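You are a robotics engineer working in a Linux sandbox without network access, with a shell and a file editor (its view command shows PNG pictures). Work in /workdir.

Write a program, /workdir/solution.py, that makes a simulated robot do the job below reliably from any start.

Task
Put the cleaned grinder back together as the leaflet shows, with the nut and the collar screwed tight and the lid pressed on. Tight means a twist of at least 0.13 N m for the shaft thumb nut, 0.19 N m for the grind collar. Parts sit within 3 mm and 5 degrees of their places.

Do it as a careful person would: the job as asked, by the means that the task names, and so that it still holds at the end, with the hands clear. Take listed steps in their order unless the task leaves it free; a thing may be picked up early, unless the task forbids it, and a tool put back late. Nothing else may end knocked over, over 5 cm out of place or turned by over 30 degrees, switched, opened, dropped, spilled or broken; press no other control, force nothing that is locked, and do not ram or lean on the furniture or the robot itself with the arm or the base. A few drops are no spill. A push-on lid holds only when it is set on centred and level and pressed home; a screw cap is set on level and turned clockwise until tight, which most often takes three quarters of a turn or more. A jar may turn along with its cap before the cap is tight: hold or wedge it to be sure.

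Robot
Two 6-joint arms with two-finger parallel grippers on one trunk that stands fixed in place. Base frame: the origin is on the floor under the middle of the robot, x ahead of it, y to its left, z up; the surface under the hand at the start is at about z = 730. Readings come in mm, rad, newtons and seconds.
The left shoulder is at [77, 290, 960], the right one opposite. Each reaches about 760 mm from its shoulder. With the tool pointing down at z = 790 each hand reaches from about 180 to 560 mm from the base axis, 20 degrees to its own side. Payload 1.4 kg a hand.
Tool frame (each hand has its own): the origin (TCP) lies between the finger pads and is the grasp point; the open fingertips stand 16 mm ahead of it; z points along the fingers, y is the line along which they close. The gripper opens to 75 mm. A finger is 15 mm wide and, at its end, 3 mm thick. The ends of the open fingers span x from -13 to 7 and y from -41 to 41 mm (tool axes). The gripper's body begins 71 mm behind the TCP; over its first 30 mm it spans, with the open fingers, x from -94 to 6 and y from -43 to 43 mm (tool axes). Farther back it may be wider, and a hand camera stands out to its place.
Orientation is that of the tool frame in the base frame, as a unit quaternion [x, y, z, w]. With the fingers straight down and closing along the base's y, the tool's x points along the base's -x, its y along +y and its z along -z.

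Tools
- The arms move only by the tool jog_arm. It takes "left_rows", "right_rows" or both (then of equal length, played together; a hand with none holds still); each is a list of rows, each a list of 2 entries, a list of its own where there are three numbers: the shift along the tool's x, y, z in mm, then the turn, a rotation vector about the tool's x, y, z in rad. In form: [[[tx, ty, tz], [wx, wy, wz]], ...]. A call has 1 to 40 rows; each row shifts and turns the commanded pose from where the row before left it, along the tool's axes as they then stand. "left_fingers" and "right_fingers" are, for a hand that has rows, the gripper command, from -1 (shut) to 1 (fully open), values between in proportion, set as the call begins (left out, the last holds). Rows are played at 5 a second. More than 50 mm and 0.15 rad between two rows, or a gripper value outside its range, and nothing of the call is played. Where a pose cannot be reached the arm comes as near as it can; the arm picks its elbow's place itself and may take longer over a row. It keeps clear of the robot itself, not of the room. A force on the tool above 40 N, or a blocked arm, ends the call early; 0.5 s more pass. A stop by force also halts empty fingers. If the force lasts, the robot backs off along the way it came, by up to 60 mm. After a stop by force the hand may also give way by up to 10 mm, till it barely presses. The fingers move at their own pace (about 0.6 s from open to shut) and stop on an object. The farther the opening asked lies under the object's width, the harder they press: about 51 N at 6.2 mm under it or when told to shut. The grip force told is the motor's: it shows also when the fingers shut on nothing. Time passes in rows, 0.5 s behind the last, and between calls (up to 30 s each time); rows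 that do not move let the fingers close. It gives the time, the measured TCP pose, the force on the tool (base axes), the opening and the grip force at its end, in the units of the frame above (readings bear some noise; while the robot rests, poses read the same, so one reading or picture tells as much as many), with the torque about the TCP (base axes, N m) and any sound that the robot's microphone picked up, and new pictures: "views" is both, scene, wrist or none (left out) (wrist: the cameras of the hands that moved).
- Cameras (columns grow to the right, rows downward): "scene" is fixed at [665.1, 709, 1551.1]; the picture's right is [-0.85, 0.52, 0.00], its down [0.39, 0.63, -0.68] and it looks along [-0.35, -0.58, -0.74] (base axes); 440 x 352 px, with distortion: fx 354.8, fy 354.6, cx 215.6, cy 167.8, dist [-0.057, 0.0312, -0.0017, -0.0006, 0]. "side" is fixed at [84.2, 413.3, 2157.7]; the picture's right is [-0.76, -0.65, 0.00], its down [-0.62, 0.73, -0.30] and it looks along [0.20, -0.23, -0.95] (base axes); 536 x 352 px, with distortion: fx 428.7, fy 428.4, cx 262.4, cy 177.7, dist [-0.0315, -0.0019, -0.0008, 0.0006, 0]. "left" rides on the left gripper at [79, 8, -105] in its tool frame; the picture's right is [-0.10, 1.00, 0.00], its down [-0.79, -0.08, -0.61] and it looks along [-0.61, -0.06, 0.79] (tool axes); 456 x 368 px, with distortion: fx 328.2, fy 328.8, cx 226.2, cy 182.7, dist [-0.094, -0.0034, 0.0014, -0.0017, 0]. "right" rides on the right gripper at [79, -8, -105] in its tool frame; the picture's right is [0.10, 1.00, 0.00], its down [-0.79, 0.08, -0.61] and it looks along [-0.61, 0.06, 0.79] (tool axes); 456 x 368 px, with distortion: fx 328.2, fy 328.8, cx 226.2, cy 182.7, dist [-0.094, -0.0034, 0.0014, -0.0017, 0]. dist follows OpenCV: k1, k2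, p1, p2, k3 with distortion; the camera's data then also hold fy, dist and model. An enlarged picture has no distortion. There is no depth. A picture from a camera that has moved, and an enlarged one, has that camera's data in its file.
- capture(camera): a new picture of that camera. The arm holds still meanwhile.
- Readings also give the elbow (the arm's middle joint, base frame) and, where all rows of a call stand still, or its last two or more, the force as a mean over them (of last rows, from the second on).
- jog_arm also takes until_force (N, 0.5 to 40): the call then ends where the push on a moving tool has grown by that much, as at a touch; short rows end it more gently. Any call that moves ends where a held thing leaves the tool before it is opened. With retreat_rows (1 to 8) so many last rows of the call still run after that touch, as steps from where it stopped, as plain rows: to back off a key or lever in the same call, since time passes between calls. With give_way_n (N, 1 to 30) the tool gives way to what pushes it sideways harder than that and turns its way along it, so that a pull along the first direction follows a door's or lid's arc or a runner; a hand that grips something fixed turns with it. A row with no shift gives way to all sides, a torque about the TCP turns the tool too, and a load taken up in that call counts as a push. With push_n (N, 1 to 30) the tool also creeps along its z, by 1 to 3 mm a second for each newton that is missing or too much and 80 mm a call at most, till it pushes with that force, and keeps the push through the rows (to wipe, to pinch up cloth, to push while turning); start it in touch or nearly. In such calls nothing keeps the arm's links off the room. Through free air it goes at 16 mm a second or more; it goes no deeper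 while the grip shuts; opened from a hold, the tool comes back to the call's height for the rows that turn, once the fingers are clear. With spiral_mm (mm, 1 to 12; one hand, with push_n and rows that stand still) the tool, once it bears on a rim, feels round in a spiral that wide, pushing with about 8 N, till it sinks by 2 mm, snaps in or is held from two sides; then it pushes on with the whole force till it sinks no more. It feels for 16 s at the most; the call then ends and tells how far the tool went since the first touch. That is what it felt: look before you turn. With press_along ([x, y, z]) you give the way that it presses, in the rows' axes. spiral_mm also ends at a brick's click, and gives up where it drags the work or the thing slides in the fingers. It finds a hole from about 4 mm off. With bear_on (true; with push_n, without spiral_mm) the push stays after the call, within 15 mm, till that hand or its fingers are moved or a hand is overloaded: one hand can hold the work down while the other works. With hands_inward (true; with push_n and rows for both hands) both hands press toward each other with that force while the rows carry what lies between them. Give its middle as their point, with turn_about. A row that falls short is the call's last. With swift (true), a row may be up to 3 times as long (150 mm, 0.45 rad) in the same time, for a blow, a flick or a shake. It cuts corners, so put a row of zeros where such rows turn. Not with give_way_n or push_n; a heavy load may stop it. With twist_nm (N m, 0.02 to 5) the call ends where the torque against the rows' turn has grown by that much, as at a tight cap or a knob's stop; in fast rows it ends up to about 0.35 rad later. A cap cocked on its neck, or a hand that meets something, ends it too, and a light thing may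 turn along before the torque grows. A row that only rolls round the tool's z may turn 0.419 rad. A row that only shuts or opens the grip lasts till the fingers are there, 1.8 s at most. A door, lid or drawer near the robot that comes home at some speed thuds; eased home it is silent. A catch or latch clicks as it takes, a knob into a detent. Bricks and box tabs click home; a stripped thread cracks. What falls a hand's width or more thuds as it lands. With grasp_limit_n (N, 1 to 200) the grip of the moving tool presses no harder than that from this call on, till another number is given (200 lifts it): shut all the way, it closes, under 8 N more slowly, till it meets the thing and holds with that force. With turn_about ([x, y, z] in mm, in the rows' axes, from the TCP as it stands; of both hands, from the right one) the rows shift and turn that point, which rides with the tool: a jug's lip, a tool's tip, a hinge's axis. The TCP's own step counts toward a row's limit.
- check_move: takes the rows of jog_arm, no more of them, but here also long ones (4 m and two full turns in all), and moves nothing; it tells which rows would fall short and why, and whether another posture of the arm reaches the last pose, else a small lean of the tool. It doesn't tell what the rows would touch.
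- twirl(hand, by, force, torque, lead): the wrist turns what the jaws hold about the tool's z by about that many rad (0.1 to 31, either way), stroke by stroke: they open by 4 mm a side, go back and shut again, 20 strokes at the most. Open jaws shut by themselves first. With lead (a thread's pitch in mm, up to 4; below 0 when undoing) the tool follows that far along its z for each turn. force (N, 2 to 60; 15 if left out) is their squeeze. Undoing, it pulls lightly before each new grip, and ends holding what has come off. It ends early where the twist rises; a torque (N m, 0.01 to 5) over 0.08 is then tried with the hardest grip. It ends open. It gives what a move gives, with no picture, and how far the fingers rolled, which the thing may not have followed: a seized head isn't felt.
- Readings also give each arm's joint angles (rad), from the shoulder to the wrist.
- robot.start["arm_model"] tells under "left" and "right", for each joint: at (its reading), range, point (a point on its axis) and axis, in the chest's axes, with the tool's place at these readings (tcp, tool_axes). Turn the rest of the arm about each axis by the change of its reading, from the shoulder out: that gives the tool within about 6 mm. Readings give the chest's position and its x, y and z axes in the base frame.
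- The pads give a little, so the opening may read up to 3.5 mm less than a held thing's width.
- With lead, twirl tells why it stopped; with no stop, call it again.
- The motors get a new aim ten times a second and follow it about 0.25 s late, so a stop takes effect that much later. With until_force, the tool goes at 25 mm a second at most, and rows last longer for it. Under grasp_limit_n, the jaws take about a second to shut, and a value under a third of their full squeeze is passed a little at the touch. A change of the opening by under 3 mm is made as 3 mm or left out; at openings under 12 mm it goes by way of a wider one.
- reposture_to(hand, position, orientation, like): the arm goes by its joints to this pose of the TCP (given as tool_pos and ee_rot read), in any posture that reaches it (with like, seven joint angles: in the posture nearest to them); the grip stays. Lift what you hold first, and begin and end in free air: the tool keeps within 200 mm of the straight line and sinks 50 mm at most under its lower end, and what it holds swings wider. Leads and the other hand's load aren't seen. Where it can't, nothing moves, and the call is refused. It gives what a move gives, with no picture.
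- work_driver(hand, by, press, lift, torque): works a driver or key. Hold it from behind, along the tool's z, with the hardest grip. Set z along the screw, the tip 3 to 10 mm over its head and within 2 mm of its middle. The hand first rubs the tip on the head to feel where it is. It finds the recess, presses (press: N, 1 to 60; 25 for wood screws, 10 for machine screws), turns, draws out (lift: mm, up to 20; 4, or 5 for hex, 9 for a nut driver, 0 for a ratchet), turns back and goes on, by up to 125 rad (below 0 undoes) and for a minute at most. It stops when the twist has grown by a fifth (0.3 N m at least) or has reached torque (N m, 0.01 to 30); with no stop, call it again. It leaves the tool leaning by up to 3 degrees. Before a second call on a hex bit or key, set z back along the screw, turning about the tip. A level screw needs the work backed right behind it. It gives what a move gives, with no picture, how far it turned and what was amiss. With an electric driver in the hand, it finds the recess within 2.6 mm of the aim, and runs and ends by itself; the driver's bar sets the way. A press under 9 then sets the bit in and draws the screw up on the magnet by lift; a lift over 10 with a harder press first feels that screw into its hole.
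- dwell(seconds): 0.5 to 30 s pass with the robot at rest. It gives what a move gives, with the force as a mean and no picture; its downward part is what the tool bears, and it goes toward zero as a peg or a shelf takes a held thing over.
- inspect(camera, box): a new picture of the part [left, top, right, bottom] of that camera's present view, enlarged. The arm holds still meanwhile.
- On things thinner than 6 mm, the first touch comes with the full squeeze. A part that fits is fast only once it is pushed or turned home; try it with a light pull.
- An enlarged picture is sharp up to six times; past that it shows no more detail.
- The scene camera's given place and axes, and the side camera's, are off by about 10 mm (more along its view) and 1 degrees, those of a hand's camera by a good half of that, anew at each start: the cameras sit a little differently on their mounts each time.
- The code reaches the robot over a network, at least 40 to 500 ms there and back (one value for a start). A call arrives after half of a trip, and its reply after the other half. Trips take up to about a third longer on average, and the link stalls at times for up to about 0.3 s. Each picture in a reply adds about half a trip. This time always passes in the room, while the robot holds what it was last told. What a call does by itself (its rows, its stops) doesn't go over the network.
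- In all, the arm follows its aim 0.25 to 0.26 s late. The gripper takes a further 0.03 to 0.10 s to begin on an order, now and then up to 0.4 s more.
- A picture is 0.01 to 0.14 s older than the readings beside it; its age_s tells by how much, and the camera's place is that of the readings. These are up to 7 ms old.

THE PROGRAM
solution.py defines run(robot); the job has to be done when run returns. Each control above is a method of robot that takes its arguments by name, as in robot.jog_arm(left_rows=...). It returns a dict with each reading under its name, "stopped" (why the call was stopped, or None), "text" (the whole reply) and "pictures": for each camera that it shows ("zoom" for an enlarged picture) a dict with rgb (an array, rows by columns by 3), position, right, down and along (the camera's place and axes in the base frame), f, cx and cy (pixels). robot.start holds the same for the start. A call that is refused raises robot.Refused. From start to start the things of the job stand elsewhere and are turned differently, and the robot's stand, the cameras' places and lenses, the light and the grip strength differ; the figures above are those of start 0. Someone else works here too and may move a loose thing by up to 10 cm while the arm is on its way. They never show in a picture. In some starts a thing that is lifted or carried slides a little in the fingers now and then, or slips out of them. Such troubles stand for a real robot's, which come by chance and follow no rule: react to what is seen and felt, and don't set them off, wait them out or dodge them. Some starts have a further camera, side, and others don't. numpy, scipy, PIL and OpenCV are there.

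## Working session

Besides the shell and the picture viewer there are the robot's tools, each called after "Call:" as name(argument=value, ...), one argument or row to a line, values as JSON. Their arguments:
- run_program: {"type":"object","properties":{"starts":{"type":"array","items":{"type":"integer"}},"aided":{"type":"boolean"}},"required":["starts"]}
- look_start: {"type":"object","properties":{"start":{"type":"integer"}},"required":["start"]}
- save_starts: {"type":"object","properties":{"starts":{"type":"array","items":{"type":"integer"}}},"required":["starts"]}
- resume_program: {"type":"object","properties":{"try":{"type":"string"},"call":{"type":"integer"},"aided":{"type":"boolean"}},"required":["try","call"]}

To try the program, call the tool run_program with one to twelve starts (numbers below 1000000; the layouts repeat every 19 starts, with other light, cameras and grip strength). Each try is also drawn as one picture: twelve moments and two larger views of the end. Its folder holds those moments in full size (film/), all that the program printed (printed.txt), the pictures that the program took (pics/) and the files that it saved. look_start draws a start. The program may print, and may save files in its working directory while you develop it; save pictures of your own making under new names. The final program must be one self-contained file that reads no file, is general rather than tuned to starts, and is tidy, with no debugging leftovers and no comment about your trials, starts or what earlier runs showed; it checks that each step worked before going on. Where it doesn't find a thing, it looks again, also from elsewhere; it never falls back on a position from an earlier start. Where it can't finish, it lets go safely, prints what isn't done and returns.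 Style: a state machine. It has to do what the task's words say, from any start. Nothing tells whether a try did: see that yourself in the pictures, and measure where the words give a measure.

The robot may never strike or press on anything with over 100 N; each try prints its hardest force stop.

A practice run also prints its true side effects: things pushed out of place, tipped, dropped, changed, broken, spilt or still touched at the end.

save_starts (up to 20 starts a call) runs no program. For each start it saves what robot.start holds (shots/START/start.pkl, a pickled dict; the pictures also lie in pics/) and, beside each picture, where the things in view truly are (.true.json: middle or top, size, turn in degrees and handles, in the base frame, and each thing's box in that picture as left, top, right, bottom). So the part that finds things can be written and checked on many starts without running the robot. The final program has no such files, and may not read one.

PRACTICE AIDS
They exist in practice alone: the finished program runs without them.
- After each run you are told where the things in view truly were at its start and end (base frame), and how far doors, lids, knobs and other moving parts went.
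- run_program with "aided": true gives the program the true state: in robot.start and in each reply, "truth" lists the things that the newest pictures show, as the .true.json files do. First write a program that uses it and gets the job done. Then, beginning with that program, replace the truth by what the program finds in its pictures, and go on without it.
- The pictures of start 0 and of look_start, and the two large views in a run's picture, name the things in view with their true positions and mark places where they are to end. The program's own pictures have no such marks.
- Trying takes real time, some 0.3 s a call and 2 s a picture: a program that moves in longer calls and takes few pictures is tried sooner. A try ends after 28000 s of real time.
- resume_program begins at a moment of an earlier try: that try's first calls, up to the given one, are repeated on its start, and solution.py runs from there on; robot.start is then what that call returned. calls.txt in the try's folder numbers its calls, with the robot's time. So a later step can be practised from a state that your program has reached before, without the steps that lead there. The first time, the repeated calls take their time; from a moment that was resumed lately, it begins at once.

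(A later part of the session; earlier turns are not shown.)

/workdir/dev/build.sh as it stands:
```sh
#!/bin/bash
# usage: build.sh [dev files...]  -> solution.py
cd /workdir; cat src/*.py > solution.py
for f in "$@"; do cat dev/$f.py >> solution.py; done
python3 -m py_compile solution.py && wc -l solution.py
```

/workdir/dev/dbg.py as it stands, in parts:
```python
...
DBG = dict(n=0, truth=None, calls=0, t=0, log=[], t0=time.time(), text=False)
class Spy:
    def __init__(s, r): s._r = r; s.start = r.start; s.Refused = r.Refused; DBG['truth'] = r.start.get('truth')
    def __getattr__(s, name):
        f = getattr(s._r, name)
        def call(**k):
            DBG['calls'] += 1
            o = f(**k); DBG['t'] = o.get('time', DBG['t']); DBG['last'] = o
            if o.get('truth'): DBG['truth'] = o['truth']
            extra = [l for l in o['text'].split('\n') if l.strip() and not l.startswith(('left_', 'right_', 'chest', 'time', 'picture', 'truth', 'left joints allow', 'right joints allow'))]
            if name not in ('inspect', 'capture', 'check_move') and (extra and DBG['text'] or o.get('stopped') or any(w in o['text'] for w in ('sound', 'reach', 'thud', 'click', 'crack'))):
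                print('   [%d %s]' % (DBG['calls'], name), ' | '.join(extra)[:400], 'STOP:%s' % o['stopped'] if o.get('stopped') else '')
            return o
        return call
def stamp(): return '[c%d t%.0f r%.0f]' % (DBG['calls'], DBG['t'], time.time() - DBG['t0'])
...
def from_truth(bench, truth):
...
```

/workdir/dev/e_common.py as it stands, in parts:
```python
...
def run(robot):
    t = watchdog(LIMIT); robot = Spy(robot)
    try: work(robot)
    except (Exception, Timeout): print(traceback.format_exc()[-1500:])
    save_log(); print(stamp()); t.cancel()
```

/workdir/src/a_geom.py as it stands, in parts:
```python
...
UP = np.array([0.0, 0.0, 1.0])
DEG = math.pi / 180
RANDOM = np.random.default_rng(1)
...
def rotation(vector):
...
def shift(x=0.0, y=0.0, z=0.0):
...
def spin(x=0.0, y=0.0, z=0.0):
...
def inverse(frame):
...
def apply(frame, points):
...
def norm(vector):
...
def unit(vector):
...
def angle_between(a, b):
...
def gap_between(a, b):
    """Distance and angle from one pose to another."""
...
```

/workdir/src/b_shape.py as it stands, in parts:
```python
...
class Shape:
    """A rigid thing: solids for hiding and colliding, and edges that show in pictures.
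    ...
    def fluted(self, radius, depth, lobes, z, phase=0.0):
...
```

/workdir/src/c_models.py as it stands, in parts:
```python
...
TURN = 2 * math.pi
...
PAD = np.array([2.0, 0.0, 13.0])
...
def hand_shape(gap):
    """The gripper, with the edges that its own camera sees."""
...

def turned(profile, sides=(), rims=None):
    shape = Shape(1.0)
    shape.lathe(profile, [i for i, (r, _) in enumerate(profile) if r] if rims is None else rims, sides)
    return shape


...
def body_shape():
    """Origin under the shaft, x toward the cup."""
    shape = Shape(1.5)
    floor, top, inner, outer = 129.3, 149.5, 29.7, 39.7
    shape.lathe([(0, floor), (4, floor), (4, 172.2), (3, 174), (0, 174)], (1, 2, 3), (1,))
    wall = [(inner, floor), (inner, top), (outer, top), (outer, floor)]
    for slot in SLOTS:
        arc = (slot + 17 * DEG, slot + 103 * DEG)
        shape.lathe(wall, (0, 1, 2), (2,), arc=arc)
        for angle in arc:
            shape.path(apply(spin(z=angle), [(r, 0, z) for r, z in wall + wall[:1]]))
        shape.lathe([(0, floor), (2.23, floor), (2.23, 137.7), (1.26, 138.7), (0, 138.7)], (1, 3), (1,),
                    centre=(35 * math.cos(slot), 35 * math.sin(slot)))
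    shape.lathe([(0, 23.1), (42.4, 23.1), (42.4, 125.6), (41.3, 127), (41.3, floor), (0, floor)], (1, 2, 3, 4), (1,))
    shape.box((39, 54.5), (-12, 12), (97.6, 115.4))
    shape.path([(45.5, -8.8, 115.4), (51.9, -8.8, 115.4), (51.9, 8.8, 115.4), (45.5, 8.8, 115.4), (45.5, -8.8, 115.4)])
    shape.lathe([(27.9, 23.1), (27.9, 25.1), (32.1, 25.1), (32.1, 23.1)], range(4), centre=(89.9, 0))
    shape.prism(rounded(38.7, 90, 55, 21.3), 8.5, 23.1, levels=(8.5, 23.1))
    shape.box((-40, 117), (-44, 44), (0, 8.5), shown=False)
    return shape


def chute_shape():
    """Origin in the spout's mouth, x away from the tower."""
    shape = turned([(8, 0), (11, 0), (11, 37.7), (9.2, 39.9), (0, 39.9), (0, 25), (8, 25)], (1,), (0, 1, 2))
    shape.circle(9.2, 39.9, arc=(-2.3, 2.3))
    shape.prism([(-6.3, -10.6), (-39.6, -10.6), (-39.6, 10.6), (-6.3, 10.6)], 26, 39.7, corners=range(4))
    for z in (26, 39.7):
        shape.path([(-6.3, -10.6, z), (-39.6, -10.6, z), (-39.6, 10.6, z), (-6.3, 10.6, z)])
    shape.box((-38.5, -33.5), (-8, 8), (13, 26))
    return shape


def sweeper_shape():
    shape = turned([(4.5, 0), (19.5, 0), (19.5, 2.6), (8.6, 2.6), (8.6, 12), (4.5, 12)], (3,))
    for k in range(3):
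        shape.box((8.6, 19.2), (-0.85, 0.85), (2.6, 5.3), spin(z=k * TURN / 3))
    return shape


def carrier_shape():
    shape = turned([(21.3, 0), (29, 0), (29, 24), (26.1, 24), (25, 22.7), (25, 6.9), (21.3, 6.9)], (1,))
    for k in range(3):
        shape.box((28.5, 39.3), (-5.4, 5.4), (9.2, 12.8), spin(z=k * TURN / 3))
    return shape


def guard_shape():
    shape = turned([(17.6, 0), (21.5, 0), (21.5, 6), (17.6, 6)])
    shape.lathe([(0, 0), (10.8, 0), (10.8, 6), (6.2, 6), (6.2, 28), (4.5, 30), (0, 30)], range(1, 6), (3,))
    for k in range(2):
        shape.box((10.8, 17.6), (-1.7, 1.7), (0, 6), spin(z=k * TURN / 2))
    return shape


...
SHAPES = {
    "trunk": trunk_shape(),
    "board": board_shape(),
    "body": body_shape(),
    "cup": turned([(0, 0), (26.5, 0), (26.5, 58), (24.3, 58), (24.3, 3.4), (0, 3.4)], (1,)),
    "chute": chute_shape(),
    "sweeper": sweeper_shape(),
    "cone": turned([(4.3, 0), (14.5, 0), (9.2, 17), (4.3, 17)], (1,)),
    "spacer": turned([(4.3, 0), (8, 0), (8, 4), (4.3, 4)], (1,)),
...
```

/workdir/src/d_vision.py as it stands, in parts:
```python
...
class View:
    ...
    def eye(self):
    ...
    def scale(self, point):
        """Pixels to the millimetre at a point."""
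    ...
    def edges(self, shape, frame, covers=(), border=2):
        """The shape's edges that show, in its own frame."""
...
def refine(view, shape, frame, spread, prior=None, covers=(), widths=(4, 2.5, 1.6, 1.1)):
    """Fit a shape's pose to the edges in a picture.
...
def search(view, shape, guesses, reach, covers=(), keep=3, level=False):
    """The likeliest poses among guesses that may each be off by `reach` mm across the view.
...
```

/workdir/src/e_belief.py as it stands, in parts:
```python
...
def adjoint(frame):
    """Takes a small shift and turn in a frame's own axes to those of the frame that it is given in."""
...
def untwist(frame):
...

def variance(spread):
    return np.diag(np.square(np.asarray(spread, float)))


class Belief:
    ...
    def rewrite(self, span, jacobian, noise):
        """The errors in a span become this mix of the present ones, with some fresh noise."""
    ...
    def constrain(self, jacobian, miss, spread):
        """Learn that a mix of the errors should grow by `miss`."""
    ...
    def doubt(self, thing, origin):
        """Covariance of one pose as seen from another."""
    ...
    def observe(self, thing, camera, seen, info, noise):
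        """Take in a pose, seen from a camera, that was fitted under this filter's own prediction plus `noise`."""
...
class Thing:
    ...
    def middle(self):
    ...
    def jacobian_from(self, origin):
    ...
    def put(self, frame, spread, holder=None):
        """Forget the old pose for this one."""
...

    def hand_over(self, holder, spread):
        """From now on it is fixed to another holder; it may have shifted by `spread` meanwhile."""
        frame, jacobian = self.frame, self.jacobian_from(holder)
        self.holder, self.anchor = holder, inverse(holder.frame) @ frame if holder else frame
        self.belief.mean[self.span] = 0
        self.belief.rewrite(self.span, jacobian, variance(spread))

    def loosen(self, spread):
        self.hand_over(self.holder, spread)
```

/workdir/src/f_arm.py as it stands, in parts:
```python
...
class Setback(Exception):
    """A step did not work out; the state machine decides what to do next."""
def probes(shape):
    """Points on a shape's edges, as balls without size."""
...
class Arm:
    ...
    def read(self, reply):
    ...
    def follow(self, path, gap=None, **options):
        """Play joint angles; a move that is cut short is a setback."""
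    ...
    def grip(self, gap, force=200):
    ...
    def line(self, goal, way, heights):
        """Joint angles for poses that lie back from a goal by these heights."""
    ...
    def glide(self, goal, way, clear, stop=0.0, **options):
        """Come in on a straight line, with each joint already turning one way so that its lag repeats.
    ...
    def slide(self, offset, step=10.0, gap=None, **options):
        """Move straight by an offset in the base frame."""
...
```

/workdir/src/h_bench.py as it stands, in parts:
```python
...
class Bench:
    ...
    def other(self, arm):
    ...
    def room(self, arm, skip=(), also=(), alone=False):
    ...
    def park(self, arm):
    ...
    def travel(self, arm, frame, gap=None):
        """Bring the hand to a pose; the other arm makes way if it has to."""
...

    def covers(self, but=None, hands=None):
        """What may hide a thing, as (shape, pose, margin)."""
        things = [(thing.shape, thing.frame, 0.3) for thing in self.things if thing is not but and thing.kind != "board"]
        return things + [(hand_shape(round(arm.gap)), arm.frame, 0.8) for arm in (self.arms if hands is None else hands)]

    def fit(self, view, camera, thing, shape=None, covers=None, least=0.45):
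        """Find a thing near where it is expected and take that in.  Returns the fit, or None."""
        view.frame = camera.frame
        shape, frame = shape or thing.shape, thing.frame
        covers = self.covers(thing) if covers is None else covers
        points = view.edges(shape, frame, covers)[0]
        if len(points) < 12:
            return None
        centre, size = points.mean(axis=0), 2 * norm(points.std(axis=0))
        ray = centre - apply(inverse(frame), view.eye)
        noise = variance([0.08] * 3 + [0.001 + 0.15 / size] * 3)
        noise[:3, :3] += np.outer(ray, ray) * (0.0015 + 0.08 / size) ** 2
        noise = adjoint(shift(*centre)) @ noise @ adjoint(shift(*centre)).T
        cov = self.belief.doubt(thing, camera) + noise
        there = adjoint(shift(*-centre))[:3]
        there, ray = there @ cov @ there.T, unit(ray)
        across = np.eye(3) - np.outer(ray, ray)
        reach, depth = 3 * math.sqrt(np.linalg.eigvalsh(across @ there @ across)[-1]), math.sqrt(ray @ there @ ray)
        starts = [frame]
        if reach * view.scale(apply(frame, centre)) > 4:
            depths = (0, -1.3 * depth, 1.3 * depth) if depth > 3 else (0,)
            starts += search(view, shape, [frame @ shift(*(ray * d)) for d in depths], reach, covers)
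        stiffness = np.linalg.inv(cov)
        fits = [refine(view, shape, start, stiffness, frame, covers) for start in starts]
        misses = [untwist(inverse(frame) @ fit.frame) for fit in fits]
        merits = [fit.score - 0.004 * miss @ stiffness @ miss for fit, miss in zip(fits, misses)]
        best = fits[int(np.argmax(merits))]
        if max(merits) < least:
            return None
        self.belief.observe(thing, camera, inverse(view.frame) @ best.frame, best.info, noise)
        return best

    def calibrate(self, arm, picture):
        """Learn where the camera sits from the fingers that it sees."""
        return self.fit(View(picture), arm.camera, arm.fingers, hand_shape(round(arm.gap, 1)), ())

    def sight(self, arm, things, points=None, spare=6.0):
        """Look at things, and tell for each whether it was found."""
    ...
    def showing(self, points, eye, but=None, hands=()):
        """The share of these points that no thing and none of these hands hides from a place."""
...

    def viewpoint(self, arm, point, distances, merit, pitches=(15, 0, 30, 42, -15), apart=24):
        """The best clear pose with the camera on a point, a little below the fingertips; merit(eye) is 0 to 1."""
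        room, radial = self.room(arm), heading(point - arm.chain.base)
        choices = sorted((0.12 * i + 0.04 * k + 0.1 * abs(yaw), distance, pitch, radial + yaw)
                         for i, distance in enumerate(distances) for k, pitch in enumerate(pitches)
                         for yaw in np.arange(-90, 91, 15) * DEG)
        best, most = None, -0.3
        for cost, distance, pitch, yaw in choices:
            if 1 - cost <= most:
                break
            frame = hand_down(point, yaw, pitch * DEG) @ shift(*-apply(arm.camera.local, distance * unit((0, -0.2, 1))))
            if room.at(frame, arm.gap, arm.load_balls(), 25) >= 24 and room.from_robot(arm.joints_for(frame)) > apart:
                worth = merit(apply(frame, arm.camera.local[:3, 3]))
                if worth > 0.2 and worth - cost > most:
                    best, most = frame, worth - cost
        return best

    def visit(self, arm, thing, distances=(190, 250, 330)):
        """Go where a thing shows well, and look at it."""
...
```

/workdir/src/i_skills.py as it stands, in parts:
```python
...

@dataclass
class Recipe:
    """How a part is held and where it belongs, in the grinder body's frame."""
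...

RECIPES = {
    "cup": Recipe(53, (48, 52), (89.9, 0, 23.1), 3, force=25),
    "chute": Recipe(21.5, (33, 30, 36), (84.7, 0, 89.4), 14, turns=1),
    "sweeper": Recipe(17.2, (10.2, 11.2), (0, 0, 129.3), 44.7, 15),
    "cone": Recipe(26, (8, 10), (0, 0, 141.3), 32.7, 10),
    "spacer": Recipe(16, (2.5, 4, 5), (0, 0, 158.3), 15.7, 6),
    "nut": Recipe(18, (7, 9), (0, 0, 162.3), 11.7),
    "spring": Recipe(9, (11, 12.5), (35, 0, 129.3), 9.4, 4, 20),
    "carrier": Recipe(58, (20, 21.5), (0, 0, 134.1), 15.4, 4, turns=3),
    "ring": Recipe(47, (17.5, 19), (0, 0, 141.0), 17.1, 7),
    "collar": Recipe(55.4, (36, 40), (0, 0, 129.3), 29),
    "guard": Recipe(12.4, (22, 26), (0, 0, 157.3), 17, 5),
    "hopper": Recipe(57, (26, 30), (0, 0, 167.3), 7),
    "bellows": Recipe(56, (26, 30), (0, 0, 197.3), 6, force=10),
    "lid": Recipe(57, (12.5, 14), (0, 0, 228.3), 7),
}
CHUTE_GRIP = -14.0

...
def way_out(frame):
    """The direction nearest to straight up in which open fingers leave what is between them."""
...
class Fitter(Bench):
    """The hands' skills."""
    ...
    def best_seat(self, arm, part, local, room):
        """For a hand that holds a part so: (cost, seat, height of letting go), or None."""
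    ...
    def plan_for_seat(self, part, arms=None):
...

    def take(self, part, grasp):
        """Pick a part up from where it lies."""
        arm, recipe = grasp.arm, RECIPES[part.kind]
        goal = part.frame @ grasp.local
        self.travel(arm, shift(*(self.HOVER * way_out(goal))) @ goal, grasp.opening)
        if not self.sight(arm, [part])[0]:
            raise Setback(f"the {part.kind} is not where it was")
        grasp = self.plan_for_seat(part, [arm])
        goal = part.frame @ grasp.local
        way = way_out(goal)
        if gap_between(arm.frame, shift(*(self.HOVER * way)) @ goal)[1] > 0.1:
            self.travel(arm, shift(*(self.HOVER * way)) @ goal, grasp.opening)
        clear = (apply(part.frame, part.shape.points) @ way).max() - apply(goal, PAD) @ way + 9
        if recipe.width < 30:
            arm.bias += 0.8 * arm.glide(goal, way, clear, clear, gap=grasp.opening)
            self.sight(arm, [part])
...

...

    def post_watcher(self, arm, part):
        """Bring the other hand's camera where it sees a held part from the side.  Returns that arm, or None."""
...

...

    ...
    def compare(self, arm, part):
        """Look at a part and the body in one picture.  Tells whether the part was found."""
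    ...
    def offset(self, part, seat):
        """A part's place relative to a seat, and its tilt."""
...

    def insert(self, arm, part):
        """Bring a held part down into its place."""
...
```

```bash
cd /workdir; python3 - <<'E'
s=open('src/c_models.py').read()
s=s.replace('''def turned(profile, sides=(), rims=None):
    shape = Shape(1.0)''','''def turned(profile, sides=(), rims=None, period=0.0):
    shape = Shape(1.0, period)''')
s=s.replace('''    shape = Shape(1.5)
    floor''','''    shape = Shape(1.5, TURN)
    floor''')
s=s.replace('''(0, 25), (8, 25)], (1,), (0, 1, 2))''','''(0, 25), (8, 25)], (1,), (0, 1, 2), TURN)''')
s=s.replace('''(8.6, 12), (4.5, 12)], (3,))''','''(8.6, 12), (4.5, 12)], (3,), period=TURN / 3)''')
s=s.replace('''(25, 6.9), (21.3, 6.9)], (1,))''','''(25, 6.9), (21.3, 6.9)], (1,),
                   period=TURN / 3)''')
s=s.replace('''(21.5, 6), (17.6, 6)])''','''(21.5, 6), (17.6, 6)], period=TURN / 2)''')
s=s.replace('''def carrier_shape():''','''def cone_shape():
    shape = turned([(4.4, 0), (14.3, 0), (9.5, 17), (4.4, 17)], (), (0, 3), TURN / 9)
    shape.fluted(14.8, 0.64, 9, 0.5, 3.34)
    shape.fluted(9.8, 0.41, 9, 17)
    return shape


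def carrier_shape():''')
s=s.replace('''turned([(4.3, 0), (14.5, 0), (9.2, 17), (4.3, 17)], (1,)),''','''cone_shape(),''')
open('src/c_models.py','w').write(s)

s=open('src/e_belief.py').read()
s=s.replace('''def variance(spread):
    return np.diag(np.square(np.asarray(spread, float)))
''','''def variance(spread, pivot=None):
    """Covariance from spreads; those of a pose may be given for turns about a pivot."""
    cov = np.diag(np.square(np.asarray(spread, float)))
    return cov if pivot is None else adjoint(shift(*pivot)) @ cov @ adjoint(shift(*pivot)).T
''')
s=s.replace('''    def hand_over(self, holder, spread):''','''    def hand_over(self, holder, spread, pivot=None):''')
s=s.replace('''        self.belief.rewrite(self.span, jacobian, variance(spread))

    def loosen(self, spread):
        self.hand_over(self.holder, spread)''','''        self.belief.rewrite(self.span, jacobian, variance(spread, pivot))

    def loosen(self, spread, pivot=None):
        self.hand_over(self.holder, spread, pivot)''')
open('src/e_belief.py','w').write(s)

s=open('src/d_vision.py').read()
s+='''

def variants(shape, cov, centre):
    """Small turns about a point that cover the doubt about a shape's rotation."""
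    step = np.clip(4 / norm((shape.high - shape.low)[:2]), 0.06, 0.14)
    span = min(2.2 * math.sqrt(cov[5, 5]), shape.period / 2)
    turns = [np.outer(np.arange(-(span // step), span // step + 1) * step, UP)]
    values, axes = np.linalg.eigh(cov[3:5, 3:5])
    for value, axis in zip(values, axes.T):
        count = 2.2 * math.sqrt(max(value, 0)) // 0.18
        turns.append(np.outer(np.arange(-count, count + 1) * 0.18, np.r_[axis, 0]))
    return [shift(*centre) @ spin(*(a + b)) @ spin(*yaw) @ shift(*-centre) for yaw, a, b in itertools.product(*turns)]
'''
open('src/d_vision.py','w').write(s)

s=open('src/h_bench.py').read()
a=s.index('    def covers(self'); b=s.index('    def calibrate(self')
s=s[:a]+'''    def covers(self, but=None, hands=None):
        """What may hide a thing, as (shape, pose, margin)."""
        things = [(thing.shape, thing.frame, 0.3) for thing in self.things if thing is not but and thing.kind != "board"]
        hands = [(hand_shape(round(arm.gap)), arm.frame, 0.8) for arm in (self.arms if hands is None else hands)]
        return things + hands + [(SHAPES["trunk"], np.eye(4), 2.0)]

    def fit(self, view, camera, thing, shape=None, covers=None, least=0.45):
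        """Find a thing near where it is expected and take that in.  Returns the fit, or None."""
        view.frame = camera.frame
        shape, frame = shape or thing.shape, thing.frame
        covers = self.covers(thing) if covers is None else covers
        points = view.edges(shape, frame, covers)[0]
        if len(points) < 12:
            return None
        centre, size = points.mean(axis=0), 2 * norm(points.std(axis=0))
        ray = centre - apply(inverse(frame), view.eye)
        noise = variance([0.1] * 3 + [0.001 + 0.25 / size] * 3, centre)
        noise[:3, :3] += np.outer(ray, ray) * (0.003 if thing.kind in ("body", "fingers") else 0.008 + 0.2 / size) ** 2
        cov = self.belief.doubt(thing, camera) + noise
        there = adjoint(shift(*-centre))[:3]
        there, ray = there @ cov @ there.T, unit(ray)
        across = np.eye(3) - np.outer(ray, ray)
        reach, depth = 3 * math.sqrt(np.linalg.eigvalsh(across @ there @ across)[-1]), math.sqrt(ray @ there @ ray)
        depths = (0, -1.3 * depth, 1.3 * depth) if depth * size * view.scale(frame[:3, 3]) ** 2 > 4 * view.f else (0,)
        guesses = [frame @ shift(*(ray * d)) @ turn for d in depths
                   for turn in variants(shape, cov, centre * (0, 0, 1) if shape.period < TURN else centre)]
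        starts = [frame]
        if reach * view.scale(apply(frame, centre)) > 4 or len(guesses) > 1:
            guesses = [guesses[i] for i in RANDOM.permutation(len(guesses))[:150]]
            starts += search(view, shape, guesses, reach, covers, keep=3 + len(guesses) // 15)
        stiffness = np.linalg.inv(cov)
        fits = [refine(view, shape, start, stiffness, frame, covers) for start in starts]
        misses = [untwist(inverse(frame) @ fit.frame) for fit in fits]
        merits = [fit.score - 0.004 * miss @ stiffness @ miss for fit, miss in zip(fits, misses)]
        best = fits[int(np.argmax(merits))]
        if max(merits) < least:
            return None
        self.belief.observe(thing, camera, inverse(view.frame) @ best.frame, best.info, noise)
        return best

'''+s[b:]
s=s.replace('''    def viewpoint(self''','''    def in_sight(self, arm, thing):
        """Whether enough of a thing should show to a hand's camera."""
        points = apply(thing.frame, probes(thing.shape)[::3, :3])
        local = apply(inverse(arm.camera.frame), points)
        inside = (np.abs(local[:, :2]) < local[:, 2:] * (0.66, 0.53)).all(axis=1)
        return inside.mean() > 0.5 and inside.mean() * self.showing(points[inside], arm.camera.frame[:3, 3], thing, self.arms) > 0.35

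    def viewpoint(self''')
open('src/h_bench.py','w').write(s)

s=open('src/f_arm.py').read()
s+='''
    def wiggle(self, goal, radius):
        """Lean toward a goal while circling ever wider about its upright, and come back to it."""
        shares = np.r_[np.linspace(0.3, 1, 18), np.linspace(1, 0, 9), 0]
        angles = np.arange(len(shares)) * 0.8
        offsets = radius * shares[:, None] * np.c_[np.cos(angles), np.sin(angles), 0 * angles]
        self.follow([self.line(goal, offset, [1])[0] for offset in offsets])
'''
open('src/f_arm.py','w').write(s)

s=open('src/i_skills.py').read()
a=s.index('RECIPES = {'); b=s.index('CHUTE_GRIP =')
s=s[:a]+'''RECIPES = {
    "cup": Recipe(53, (48, 52), (89.9, 0, 24), 3, force=25),
    "chute": Recipe(21.5, (33, 30, 36), (84.7, 0, 89.4), 14, turns=1),
    "sweeper": Recipe(17.2, (9.6, 10.4, 11.2), (0, 0, 130), 44, 15),
    "cone": Recipe(26, (8, 10), (0, 0, 142), 32, 10, 20),
    "spacer": Recipe(16, (2.5, 4, 5), (0, 0, 159), 15, 6),
    "nut": Recipe(18, (7, 9), (0, 0, 163), 11),
    "spring": Recipe(9, (11, 12.5), (35, 0, 130), 8.7, 4, 20),
    "carrier": Recipe(58, (20, 21.5), (0, 0, 134.8), 15.2, 4, turns=3),
    "ring": Recipe(47, (17.5, 19), (0, 0, 141.7), 17.1, 7),
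    "collar": Recipe(55.4, (36, 40), (0, 0, 130), 29),
    "guard": Recipe(12.4, (22, 26), (0, 0, 158), 17, 5),
    "hopper": Recipe(57, (26, 30), (0, 0, 168), 7),
    "bellows": Recipe(56, (26, 30), (0, 0, 198), 6, force=10),
    "lid": Recipe(57, (12.5, 14), (0, 0, 229), 7),
}
'''+s[b:]
a=s.index('    def take(self'); b=s.index('    def post_watcher(')
s=s[:a]+'''    def take(self, part, plan):
        """Pick a part up from where it lies; plan(arms) gives the grasp.  Returns the arm that holds it."""
        recipe, grasp = RECIPES[part.kind], plan(self.arms)
        for look in range(3):
            if not grasp:
                raise Setback(f"no way to take the {part.kind}")
            arm, goal = grasp.arm, part.frame @ grasp.local
            hover = shift(*(self.HOVER * way_out(goal))) @ goal
            distance, angle = gap_between(arm.frame, hover)
            if look and distance < 12 and angle < 0.1:
                break
            self.travel(arm, hover, grasp.opening)
            if self.in_sight(arm, part) and not self.sight(arm, [part])[0]:
                raise Lost(part)
            grasp = plan([arm])
        goal = part.frame @ grasp.local
        way = way_out(goal)
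        clear = (apply(part.frame, part.shape.points) @ way).max() - apply(goal, PAD) @ way + 9
        if recipe.width < 30:
            arm.bias += 0.8 * arm.glide(goal, way, clear, clear, gap=grasp.opening)
            self.sight(arm, [part])
        for _ in range(3):
            miss = arm.glide(part.frame @ grasp.local, way, clear, gap=grasp.opening)
            if norm(miss) < 1.2 + 0.02 * recipe.width:
                break
            arm.bias += 0.8 * miss
        arm.grip(0, recipe.force)
        if abs(arm.gap - recipe.width + 1) > 4:
            raise Setback(f"the fingers missed the {part.kind}")
        self.hold(arm, part)
        arm.slide(30 * way)
        return arm

    def hold(self, arm, part):
        """The fingers have shut on a part: it has come to their middle."""
        arm.load = part
        pad = apply(inverse(part.frame) @ arm.frame, PAD)
        axis = np.array([CHUTE_GRIP if part.kind == "chute" else 0, 0, pad[2]])
        tipped = angle_between(part.frame[:3, 2], UP) > 0.1
        part.hand_over(arm, (0.4, 0.4, 0.3, 0.03, 0.03, 0.06) * np.array(3 if tipped else 1), axis)
        across = np.r_[part.local[1, :3], 0, 0, 0]
        self.belief.rewrite(part.span, np.eye(len(self.belief.mean))[part.span], 9 * np.outer(across, across))
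        jacobian = np.array([part.local[1, :3] @ adjoint(shift(*-axis))[:3], np.r_[0, 0, 0, np.cross(UP, across[:3])]])
        self.belief.constrain(jacobian @ part.jacobian_from(arm), -np.array([apply(part.local, axis)[1], part.local[1, 2]]),
                              (0.2, 0.02))

    def see_held(self, arm, part):
        """Look at a held part and the body; it is sought more widely if it has slid in the fingers."""
        if not self.compare(arm, part):
            part.loosen((2.5, 2.5, 3, 0.2, 0.2, 0.3), apply(inverse(part.local), PAD))
            if not self.compare(arm, part):
                raise Setback(f"the {part.kind} is not in the fingers as it was")

'''+s[b:]
a=s.index('    def insert(self')
s=s[:a]+'''    def insert(self, arm, part, depth=None):
        """Bring a held part down into its place, or only by `depth` into it.  Returns the seat."""
        recipe, clear = RECIPES[part.kind], RECIPES[part.kind].guide + 4
        way = self.body.frame[:3, 2]

        def goal():
            return self.body.frame @ seat @ inverse(part.local)

        for look in range(3):
            best = self.best_seat(arm, part, inverse(part.local), self.room(arm, alone=True))
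            if not best:
                raise Setback(f"the {part.kind} cannot be seated as it is held")
            _, seat, drop = best
            hover = shift(*((clear + arm.RUN_UP) * way)) @ goal()
            distance, angle = gap_between(arm.frame, hover)
            if look and distance < 12 and angle < 0.1:
                break
            self.travel(arm, hover)
            self.see_held(arm, part)
        watcher = self.post_watcher(arm, part)
        entry = recipe.guide - (depth or 6)
        for _ in range(4):
            arm.bias += 0.8 * arm.glide(goal(), way, clear, clear)
            for camera in filter(None, (arm, watcher)):
                self.compare(camera, part)
            arm.glide(goal(), way, clear, entry)
            inside = max(entry + 2.5, 1.2)
            if self.offset(part, seat)[0][2] > inside:
                arm.wiggle(shift(*(entry * way)) @ goal(), 4)
            if self.offset(part, seat)[0][2] <= inside:
                if not depth and entry > drop:
                    arm.follow(arm.line(goal(), way, np.linspace(entry, drop - 2, 2 + int(entry - drop) // 5)[1:]))
                return seat
            part.loosen((0.5, 0.5, 1, 0.04, 0.04, 0.03), apply(inverse(part.local), PAD))
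        raise Setback(f"the {part.kind} does not go in")

    def let_go(self, arm, part, way, rise):
        arm.grip(RECIPES[part.kind].width + 7)
        arm.load = None
        arm.slide(rise * way)
'''
s=s.replace('''@dataclass
class Grasp:''','''class Lost(Setback):
    """A thing is not where it was."""

    def __init__(self, thing):
        super().__init__(f"the {thing.kind} is not where it was")
        self.thing = thing


@dataclass
class Grasp:''')
open('src/i_skills.py','w').write(s)
E
cat >> dev/dbg.py <<'E'
def traced(cls, name, show):
    f = getattr(cls, name)
    def g(self, *a, **k):
        t = time.process_time(); r = f(self, *a, **k); x = show(self, r, time.process_time() - t, *a, **k)
        if x is not None: print('   ' + name, x)
        return r
    setattr(cls, name, g)
traced(Arm, 'glide', lambda s, r, t, goal, way, clear, stop=0, **k: 'stop %.0f miss %s bias %s' % (stop, r, s.bias))
traced(Arm, 'wiggle', lambda s, r, t, goal, *a, **k: 'miss %s' % (goal[:3, 3] - s.frame[:3, 3]))
traced(Arm, 'grip', lambda s, r, t, *a, **k: '%s -> %.1f' % (a, s.gap))
traced(Fitter, 'offset', lambda s, r, t, *a: '%s tilt %.1f' % (r[0], r[1] / DEG))
traced(Fitter, 'plan_grasp', lambda s, g, t, part, *a: '%.1fs %s' % (t, g and (g.arm.side, round(float(g.cost), 2), g.opening, 'pitch %.0f' % (angle_between(g.local[:3, 2], -UP) / DEG), 'pad %.1f' % apply(g.local, PAD)[2])))
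class Pk(pickle.Pickler):
    def persistent_id(s, o): return 'robot' if isinstance(o, Spy) else None
def checkpoint(b, tag):
    with open('cp_%s.pkl' % tag, 'wb') as f: Pk(f).dump(b)
    print('CHECKPOINT', tag, 'call', DBG['calls'], stamp())
def restore(robot, path):
    class U(pickle.Unpickler):
        def persistent_load(s, p): return robot
        def find_class(s, m, n): return globals()[n] if n in globals() and isinstance(globals()[n], type) else super().find_class(m, n)
    return U(open(path, 'rb')).load()
E
cat > dev/e_asm.py <<'E'

LIMIT = 900
def setup(robot):
    b = Fitter(robot); b.T = from_truth(b, robot.start['truth']); b.body = b.T['body'][0]
    return b
def do(b, part, depth=None):
    print('==', part.kind, stamp())
    arm = b.take(part, lambda arms: b.plan_for_seat(part, arms))
    seat = b.insert(arm, part, depth)
    if depth: return arm, seat
    b.offset(part, seat)
    b.let_go(arm, part, b.body.frame[:3, 2], RECIPES[part.kind].guide + 25)
    part.put(b.body.frame @ seat, (1, 1, 2, .04, .04, 1), b.body)
    b.compare(arm, part); b.compare(b.other(arm), part); b.offset(part, seat)
    checkpoint(b, part.kind)
def work(robot):
    b = setup(robot); L, R = b.arms; T = b.T
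    b.park(R); b.visit(L, b.body, (260, 330))
    for k in ('sweeper', 'cone', 'spacer'): do(b, T[k][0])
    arm, seat = do(b, T['nut'][0], 3); b.seat = seat
    b.compare(arm, T['nut'][0]); b.compare(b.other(arm), T['nut'][0]); b.offset(T['nut'][0], seat)
    checkpoint(b, 'nut')
E
dev/build.sh dbg e_common e_asm
```

```text
1740 solution.py
```

Call:
run_program(
  starts=[7,11],
  aided=true,
)

```text
start 7: the program ran to its end; ended at 53 s after 30 calls; force stops 0; side effects: none; picture: runs/020_start7/film.png
truly, at the start (base frame, mm): blue grinder body middle [313.0, -20.0, 827.0], turned -91.0 degrees; catch cup middle [318.0, 86.0, 769.0], turned -47.0 degrees; grinder chute middle [207.0, 203.0, 757.0], turned 138.0 degrees; brass sweeper middle [211.0, 424.0, 736.0], turned 117.0 degrees; cone burr middle [363.0, 276.0, 748.0], turned -31.0 degrees; white spacer middle [325.0, 355.0, 750.0], turned -91.0 degrees; carrier spring middle [417.0, 77.0, 747.0], turned -23.0 degrees; carrier spring middle [279.0, 237.0, 747.0], turned 149.0 degrees; carrier spring middle [391.0, 110.0, 747.0], turned 26.0 degrees; red burr carrier middle [349.0, 179.0, 752.0], turned -88.0 degrees; ring burr middle [348.0, 426.0, 741.0], turned -57.0 degrees; orange bean guard middle [182.0, -314.0, 755.0], turned -90.0 degrees; blue hopper middle [266.0, -391.0, 758.0], turned 19.0 degrees; rubber bellows middle [420.0, -240.0, 759.0], turned -74.0 degrees; shaft thumb nut middle [422.0, 291.0, 746.0], turned -173.0 degrees; grind collar middle [280.0, -165.0, 762.0], turned 176.0 degrees
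truly, at the end (base frame, mm): blue grinder body middle [313.0, -20.0, 827.0], turned -91.0 degrees; catch cup middle [318.0, 86.0, 769.0], turned -47.0 degrees; grinder chute middle [207.0, 203.0, 757.0], turned 138.0 degrees; brass sweeper middle [351.0, -21.0, 876.0], turned 104.0 degrees; cone burr middle [363.0, 276.0, 748.0], turned -31.0 degrees; white spacer middle [325.0, 355.0, 750.0], turned -91.0 degrees; carrier spring middle [417.0, 77.0, 747.0], turned -23.0 degrees; carrier spring middle [279.0, 237.0, 747.0], turned 149.0 degrees; carrier spring middle [391.0, 110.0, 747.0], turned 26.0 degrees; red burr carrier middle [349.0, 179.0, 752.0], turned -88.0 degrees; ring burr middle [348.0, 426.0, 741.0], turned -57.0 degrees; orange bean guard middle [182.0, -314.0, 755.0], turned -90.0 degrees; blue hopper middle [266.0, -391.0, 758.0], turned 19.0 degrees; rubber bellows middle [420.0, -240.0, 759.0], turned -74.0 degrees; shaft thumb nut middle [422.0, 291.0, 746.0], turned -173.0 degrees; grind collar middle [280.0, -165.0, 762.0], turned 176.0 degrees
197 moved(cam) [-4.8  1.5  1.4] 
   pic2 r fingers 0.92/200 moved(cam) [2.3 1.6 5.6] 
   pic3 l body 0.73/1798 moved(cam) [-2.5 -2.8  3.8] err [ 1.1 -0.8 -0. ] tilt 0.0/0
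== sweeper [c3 t7 r9]
   plan_grasp 4.8s ('left', 1.3, 31.2, 'pitch 10', 'pad 9.6')
   pic4 l sweeper 0.74/454 moved(cam) [-0.6 -0.8 -3.3] err [-0.5 -0.4  0. ] tilt 0.0/0
   plan_grasp 0.5s ('left', 1.14, 31.2, 'pitch 15', 'pad 9.6')
   glide stop 11 miss [2.06 0.27 1.33] bias [0. 0. 0.]
   pic5 l sweeper 0.72/431 moved(cam) [-0.1 -0.2 -0.2] err [-0.3 -0.7  0. ] tilt 0.0/0
   glide stop 0 miss [-1.21  1.39 -1.52] bias [1.65 0.22 1.06]
   glide stop 0 miss [0.08 0.14 0.4 ] bias [ 0.68  1.33 -0.15]
   grip (0, 200) -> 16.8
   pic6 l body 0.73/927 moved(cam) [ 1.7 -0.7 -1.1] err [ 1.   0.8 -0. ] tilt 0.0/0
   pic6 l sweeper 0.77/322 moved(cam) [-0.  -0.8  0.1] err [0.8 2.6 1.9] tilt 0.9/1
   glide stop 48 miss [ 0.46 -1.35  2.8 ] bias [0. 0. 0.]
   pic7 l body 0.69/738 moved(cam) [-0.3  0.1  0.1] err [ 0.9  0.9 -0. ] tilt 0.0/0
   pic7 l sweeper 0.79/323 moved(cam) [ 0.  -0.  -0.1] err [0.4 2.  1.9] tilt 0.6/1
   pic8 r body 0.81/953 moved(cam) [0.8 8.3 4.9] err [ 0.6  1.6 -0. ] tilt 0.0/0
   pic8 r sweeper 0.76/352 moved(cam) [-2.  -2.2 -0.1] err [ 0.9  1.1 -0.1] tilt 0.6/1
   glide stop 38 miss [-0.   -0.28 -0.94] bias [ 0.37 -1.08  2.24]
   offset [ 0.44  0.05 38.92] tilt 0.5
   offset [ 0.44  0.05 38.92] tilt 0.5
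   offset [0.34 0.79 1.41] tilt 0.2
   grip (24.2,) -> 24.8
   pic9 l body 0.70/880 moved(cam) [-1.1 -0.1  0.3] err [ 0.5  1.5 -0. ] tilt 0.0/0
   pic9 l sweeper 0.74/411 moved(cam) [-0.5  0.4 -1.1] err [0.4 1.5 0.9] tilt 0.9/0
   pic10 r body 0.73/703 moved(cam) [-0.   0.1 -0.1] err [ 0.4  1.5 -0. ] tilt 0.0/0
   pic10 r sweeper 0.70/294 moved(cam) [-0.8 -1.3 -0.1] err [ 0.8  0.9 -0.5] tilt 0.5/0
   offset [-0.55  0.35 -0.44] tilt 0.5
Traceback (most recent call last):
  File "solution.py", line 1716, in run
    try: work(robot)
         ~~~~^^^^^^^
  File "solution.py", line 1737, in work
    for k in ('sweeper', 'cone', 'spacer'): do(b, T[k][0])
                                            ~~^^^^^^^^^^^^
  File "solution.py", line 1733, in do
    checkpoint(b, part.kind)
    ~~~~~~~~~~^^^^^^^^^^^^^^
  File "solution.py", line 1694, in checkpoint
    with open('cp_%s.pkl' % tag, 'wb') as f: Pk(f).dump(b)
                                             ~~~~~~~~~~^^^
_pickle.PicklingError: Can't pickle <class '<run_path>.Fitter'>: import of module '<run_path>' failed

[c30 t51 r63]

start 11: the program ran to its end; ended at 54 s after 34 calls; force stops 0; side effects: none; picture: runs/020_start11/film.png
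truly, at the start (base frame, mm): blue grinder body middle [377.0, -5.0, 827.0], turned -90.0 degrees; catch cup middle [352.0, 194.0, 769.0], turned -95.0 degrees; grinder chute middle [494.0, -8.0, 757.0], turned 177.0 degrees; brass sweeper middle [221.0, 369.0, 741.0], turned 139.0 degrees; cone burr middle [314.0, 322.0, 748.0], turned -79.0 degrees; white spacer middle [380.0, 370.0, 750.0], turned -90.0 degrees; carrier spring middle [339.0, 262.0, 747.0], turned -48.0 degrees; carrier spring middle [455.0, 119.0, 747.0], turned 48.0 degrees; carrier spring middle [389.0, 141.0, 747.0], turned -172.0 degrees; red burr carrier middle [482.0, 179.0, 752.0], turned -169.0 degrees; ring burr middle [492.0, 410.0, 751.0], turned -111.0 degrees; orange bean guard middle [227.0, -267.0, 751.0], turned 127.0 degrees; blue hopper middle [357.0, -307.0, 758.0], turned -165.0 degrees; rubber bellows middle [435.0, -216.0, 759.0], turned 87.0 degrees; shaft thumb nut middle [222.0, 292.0, 736.0], turned -46.0 degrees; grind collar middle [328.0, -134.0, 762.0], turned -72.0 degrees
truly, at the end (base frame, mm): blue grinder body middle [377.0, -5.0, 827.0], turned -90.0 degrees; catch cup middle [352.0, 194.0, 769.0], turned -95.0 degrees; grinder chute middle [494.0, -8.0, 757.0], turned 177.0 degrees; brass sweeper middle [414.0, -4.0, 876.0], turned -180.0 degrees; cone burr middle [314.0, 322.0, 748.0], turned -79.0 degrees; white spacer middle [380.0, 370.0, 750.0], turned -90.0 degrees; carrier spring middle [339.0, 262.0, 747.0], turned -48.0 degrees; carrier spring middle [455.0, 119.0, 747.0], turned 48.0 degrees; carrier spring middle [389.0, 141.0, 747.0], turned -172.0 degrees; red burr carrier middle [482.0, 179.0, 752.0], turned -169.0 degrees; ring burr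 middle [492.0, 410.0, 751.0], turned -111.0 degrees; orange bean guard middle [227.0, -267.0, 751.0], turned 127.0 degrees; rubber bellows middle [435.0, -216.0, 759.0], turned 87.0 degrees; shaft thumb nut middle [222.0, 292.0, 736.0], turned -46.0 degrees; grind collar middle [328.0, -134.0, 762.0], turned -72.0 degrees; walnut bellows lid middle [337.0, -432.0, 747.0], turned 180.0 degrees
body 0.78/1935 moved(cam) [0.2 8.9 1.7] err [-0.8 -4.6 -0. ] tilt 0.0/0
== sweeper [c3 t6 r6]
   plan_grasp 6.8s ('left', 2.03, 31.2, 'pitch 5', 'pad 9.6')
   pic4 l sweeper 0.85/487 moved(cam) [ 3.9 -3.1 -5.3] err [-3.1  0.7  1.5] tilt 14.9/15
   plan_grasp 1.6s ('left', 2.94, 31.2, 'pitch 15', 'pad 9.6')
   pic5 l sweeper 0.65/456 moved(cam) [ 1.   0.1 -0.7] err [-3.5 -0.2  1.6] tilt 15.0/15
   plan_grasp 1.5s ('left', 2.9, 31.2, 'pitch 15', 'pad 9.6')
   glide stop 13 miss [ 1.22 -0.15  0.24] bias [0. 0. 0.]
   pic6 l sweeper FAIL moved(cam) [0. 0. 0.] err [-3.5 -0.2  1.6] tilt 15.0/15
   glide stop 0 miss [-0.47  0.65 -0.44] bias [ 0.98 -0.12  0.19]
   grip (0, 200) -> 16.5
   pic7 l body 0.83/876 moved(cam) [ 0.3 -1.8  1.8] err [-0.6 -4.  -0. ] tilt 0.0/0
   pic7 l sweeper 0.81/363 moved(cam) [ 0.1 -1.   0.1] err [-0.5 -4.5  3. ] tilt 0.5/1
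   glide stop 48 miss [-0.3  -1.27  0.68] bias [0. 0. 0.]
   pic8 l body 0.81/850 moved(cam) [-0.1  0.1  0.3] err [-0.6 -3.8 -0. ] tilt 0.0/0
   pic8 l sweeper 0.77/366 moved(cam) [-0.  -0.   0.1] err [-0.5 -4.3  3.2] tilt 0.7/1
   pic9 r body 0.75/995 moved(cam) [ 8.6 13.3  9.1] err [-1.4 -0.9 -0. ] tilt 0.0/0
   pic9 r sweeper 0.74/366 moved(cam) [ 0.2 -2.7  2. ] err [-1.  -1.3  0.4] tilt 1.1/1
   glide stop 38 miss [0.97 0.97 1.88] bias [-0.24 -1.02  0.54]
   offset [ 1.17  0.88 36.13] tilt 0.4
   offset [ 1.17  0.88 36.13] tilt 0.4
   offset [0.65 0.11 1.9 ] tilt 0.3
   grip (24.2,) -> 24.5
   pic10 l body 0.78/971 moved(cam) [-0.   0.4  0.8] err [-1.5 -0.8 -0. ] tilt 0.0/0
   pic10 l sweeper 0.81/402 moved(cam) [ 0.6  0.4 -1.3] err [-0.4 -1.4  1.2] tilt 1.3/0
   pic11 r body 0.65/680 moved(cam) [-0.   0.4 -0.6] err [-1.7 -1.  -0. ] tilt 0.0/0
   pic11 r sweeper 0.65/284 moved(cam) [ 0.1 -1.4  0.6] err [-0.3 -1.4 -0.5] tilt 0.4/0
   offset [ 0.38 -0.45 -0.47] tilt 0.4
Traceback (most recent call last):
  File "solution.py", line 1716, in run
    try: work(robot)
         ~~~~^^^^^^^
  File "solution.py", line 1737, in work
    for k in ('sweeper', 'cone', 'spacer'): do(b, T[k][0])
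                                            ~~^^^^^^^^^^^^
  File "solution.py", line 1733, in do
    checkpoint(b, part.kind)
    ~~~~~~~~~~^^^^^^^^^^^^^^
  File "solution.py", line 1694, in checkpoint
    with open('cp_%s.pkl' % tag, 'wb') as f: Pk(f).dump(b)
                                             ~~~~~~~~~~^^^
_pickle.PicklingError: Can't pickle <class '<run_path>.Fitter'>: import of module '<run_path>' failed

[c34 t52 r67]
```

```bash
cd /workdir; python3 - <<'E'
s=open('dev/dbg.py').read()
s=s.replace("    def persistent_id(s, o): return 'robot' if isinstance(o, Spy) else None","    def persistent_id(s, o): return 'robot' if isinstance(o, Spy) else o.__name__ if isinstance(o, type) and globals().get(o.__name__) is o else None")
s=s.replace("        def persistent_load(s, p): return robot\n","        def persistent_load(s, p): return robot if p == 'robot' else globals()[p]\n")
s=s.replace("        def find_class(s, m, n): return globals()[n] if n in globals() and isinstance(globals()[n], type) else super().find_class(m, n)\n","")
s=s.replace("with open('cp_%s.pkl' % tag, 'wb') as f: Pk(f).dump(b)","with open('cp_%s.pkl' % tag, 'wb') as f: Pk(f, 1).dump(b)")
s=s.replace("print('CHECKPOINT'","say('CHECKPOINT'")
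s=s.replace("class Spy:","""_print = print
def print(*a):
    with open('dbg.txt', 'a') as f: _print(*a, file=f)
def say(*a): print(*a); _print(*a)
class Spy:""")
open('dev/dbg.py','w').write(s)
s=open('dev/e_common.py').read()
s=s.replace("print(traceback","say(traceback").replace("print(stamp())","say(stamp())").replace("[-1500:]","[-900:]")
open('dev/e_common.py','w').write(s)
E
sed -i "s/Pk(f, 1).dump(b)/Pk(f).dump(b)/" dev/dbg.py
cat > tmp/p.py <<'E'
import pickle,io
class A: pass
class Pk(pickle.Pickler):
    def persistent_id(s,o): return o.__name__ if isinstance(o,type) and o is A else None
f=io.BytesIO(); Pk(f).dump(A())
class U(pickle.Unpickler):
    def persistent_load(s,p): return globals()[p]
print(U(io.BytesIO(f.getvalue())).load())
E
python3 tmp/p.py; dev/build.sh dbg e_common e_asm
```

```text
<__main__.A object at 0x7f5540d6fed0>
1743 solution.py
```

Call:
run_program(
  starts=[7,11],
  aided=true,
)

```text
start 7: the program ran to its end; ended at 69 s after 39 calls; force stops 0; side effects: gr cone is still touched; picture: runs/021_start7/film.png
truly, at the start (base frame, mm): blue grinder body middle [313.0, -20.0, 827.0], turned -91.0 degrees; catch cup middle [318.0, 86.0, 769.0], turned -47.0 degrees; grinder chute middle [207.0, 203.0, 757.0], turned 138.0 degrees; brass sweeper middle [211.0, 424.0, 736.0], turned 117.0 degrees; cone burr middle [363.0, 276.0, 748.0], turned -31.0 degrees; white spacer middle [325.0, 355.0, 750.0], turned -91.0 degrees; carrier spring middle [417.0, 77.0, 747.0], turned -23.0 degrees; carrier spring middle [279.0, 237.0, 747.0], turned 149.0 degrees; carrier spring middle [391.0, 110.0, 747.0], turned 26.0 degrees; red burr carrier middle [349.0, 179.0, 752.0], turned -88.0 degrees; ring burr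 middle [348.0, 426.0, 741.0], turned -57.0 degrees; orange bean guard middle [182.0, -314.0, 755.0], turned -90.0 degrees; blue hopper middle [266.0, -391.0, 758.0], turned 19.0 degrees; rubber bellows middle [420.0, -240.0, 759.0], turned -74.0 degrees; shaft thumb nut middle [422.0, 291.0, 746.0], turned -173.0 degrees; grind collar middle [280.0, -165.0, 762.0], turned 176.0 degrees
truly, at the end (base frame, mm): blue grinder body middle [313.0, -20.0, 827.0], turned -91.0 degrees; catch cup middle [318.0, 86.0, 769.0], turned -47.0 degrees; grinder chute middle [207.0, 203.0, 757.0], turned 138.0 degrees; brass sweeper middle [351.0, -21.0, 876.0], turned 103.0 degrees; cone burr middle [363.0, 277.0, 748.0], turned -31.0 degrees; white spacer middle [325.0, 355.0, 750.0], turned -91.0 degrees; carrier spring middle [417.0, 77.0, 747.0], turned -23.0 degrees; carrier spring middle [279.0, 237.0, 747.0], turned 149.0 degrees; carrier spring middle [391.0, 110.0, 747.0], turned 26.0 degrees; red burr carrier middle [349.0, 179.0, 752.0], turned -88.0 degrees; ring burr middle [348.0, 426.0, 741.0], turned -57.0 degrees; orange bean guard middle [182.0, -314.0, 755.0], turned -90.0 degrees; blue hopper middle [266.0, -391.0, 758.0], turned 19.0 degrees; rubber bellows middle [420.0, -240.0, 759.0], turned -74.0 degrees; shaft thumb nut middle [422.0, 291.0, 746.0], turned -173.0 degrees; grind collar middle [280.0, -165.0, 762.0], turned 176.0 degrees
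CHECKPOINT sweeper call 30 [c30 t51 r65]
Traceback (most recent call last):
  File "solution.py", line 1719, in run
    try: work(robot)
         ~~~~^^^^^^^
  File "solution.py", line 1740, in work
    for k in ('sweeper', 'cone', 'spacer'): do(b, T[k][0])
                                            ~~^^^^^^^^^^^^
  File "solution.py", line 1729, in do
    arm = b.take(part, lambda arms: b.plan_for_seat(part, arms))
  File "solution.py", line 1521, in take
    raise Setback(f"the fingers missed the {part.kind}")
<run_path>.Setback: the fingers missed the cone

[c39 t69 r82]

start 11: the program ran to its end; ended at 67 s after 42 calls; force stops 0; side effects: gr cone is still touched; picture: runs/021_start11/film.png
truly, at the start (base frame, mm): blue grinder body middle [377.0, -5.0, 827.0], turned -90.0 degrees; catch cup middle [352.0, 194.0, 769.0], turned -95.0 degrees; grinder chute middle [494.0, -8.0, 757.0], turned 177.0 degrees; brass sweeper middle [221.0, 369.0, 741.0], turned 139.0 degrees; cone burr middle [314.0, 322.0, 748.0], turned -79.0 degrees; white spacer middle [380.0, 370.0, 750.0], turned -90.0 degrees; carrier spring middle [339.0, 262.0, 747.0], turned -48.0 degrees; carrier spring middle [455.0, 119.0, 747.0], turned 48.0 degrees; carrier spring middle [389.0, 141.0, 747.0], turned -172.0 degrees; red burr carrier middle [482.0, 179.0, 752.0], turned -169.0 degrees; ring burr middle [492.0, 410.0, 751.0], turned -111.0 degrees; orange bean guard middle [227.0, -267.0, 751.0], turned 127.0 degrees; blue hopper middle [357.0, -307.0, 758.0], turned -165.0 degrees; rubber bellows middle [435.0, -216.0, 759.0], turned 87.0 degrees; shaft thumb nut middle [222.0, 292.0, 736.0], turned -46.0 degrees; grind collar middle [328.0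, -134.0, 762.0], turned -72.0 degrees
truly, at the end (base frame, mm): blue grinder body middle [377.0, -5.0, 827.0], turned -90.0 degrees; catch cup middle [352.0, 194.0, 769.0], turned -95.0 degrees; grinder chute middle [494.0, -8.0, 757.0], turned 177.0 degrees; brass sweeper middle [414.0, -5.0, 876.0], turned -180.0 degrees; cone burr middle [314.0, 322.0, 748.0], turned -79.0 degrees; white spacer middle [380.0, 370.0, 750.0], turned -90.0 degrees; carrier spring middle [339.0, 262.0, 747.0], turned -48.0 degrees; carrier spring middle [455.0, 119.0, 747.0], turned 48.0 degrees; carrier spring middle [389.0, 141.0, 747.0], turned -172.0 degrees; red burr carrier middle [482.0, 179.0, 752.0], turned -169.0 degrees; ring burr middle [492.0, 410.0, 751.0], turned -111.0 degrees; orange bean guard middle [227.0, -267.0, 751.0], turned 127.0 degrees; blue hopper middle [357.0, -307.0, 758.0], turned -165.0 degrees; rubber bellows middle [435.0, -216.0, 759.0], turned 87.0 degrees; shaft thumb nut middle [222.0, 292.0, 736.0], turned -46.0 degrees; grind collar middle [328.0, -134.0, 762.0], turned -72.0 degrees
CHECKPOINT sweeper call 34 [c34 t51 r69]
Traceback (most recent call last):
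  File "solution.py", line 1719, in run
    try: work(robot)
         ~~~~^^^^^^^
  File "solution.py", line 1740, in work
    for k in ('sweeper', 'cone', 'spacer'): do(b, T[k][0])
                                            ~~^^^^^^^^^^^^
  File "solution.py", line 1729, in do
    arm = b.take(part, lambda arms: b.plan_for_seat(part, arms))
  File "solution.py", line 1521, in take
    raise Setback(f"the fingers missed the {part.kind}")
<run_path>.Setback: the fingers missed the cone

[c42 t67 r83]
```

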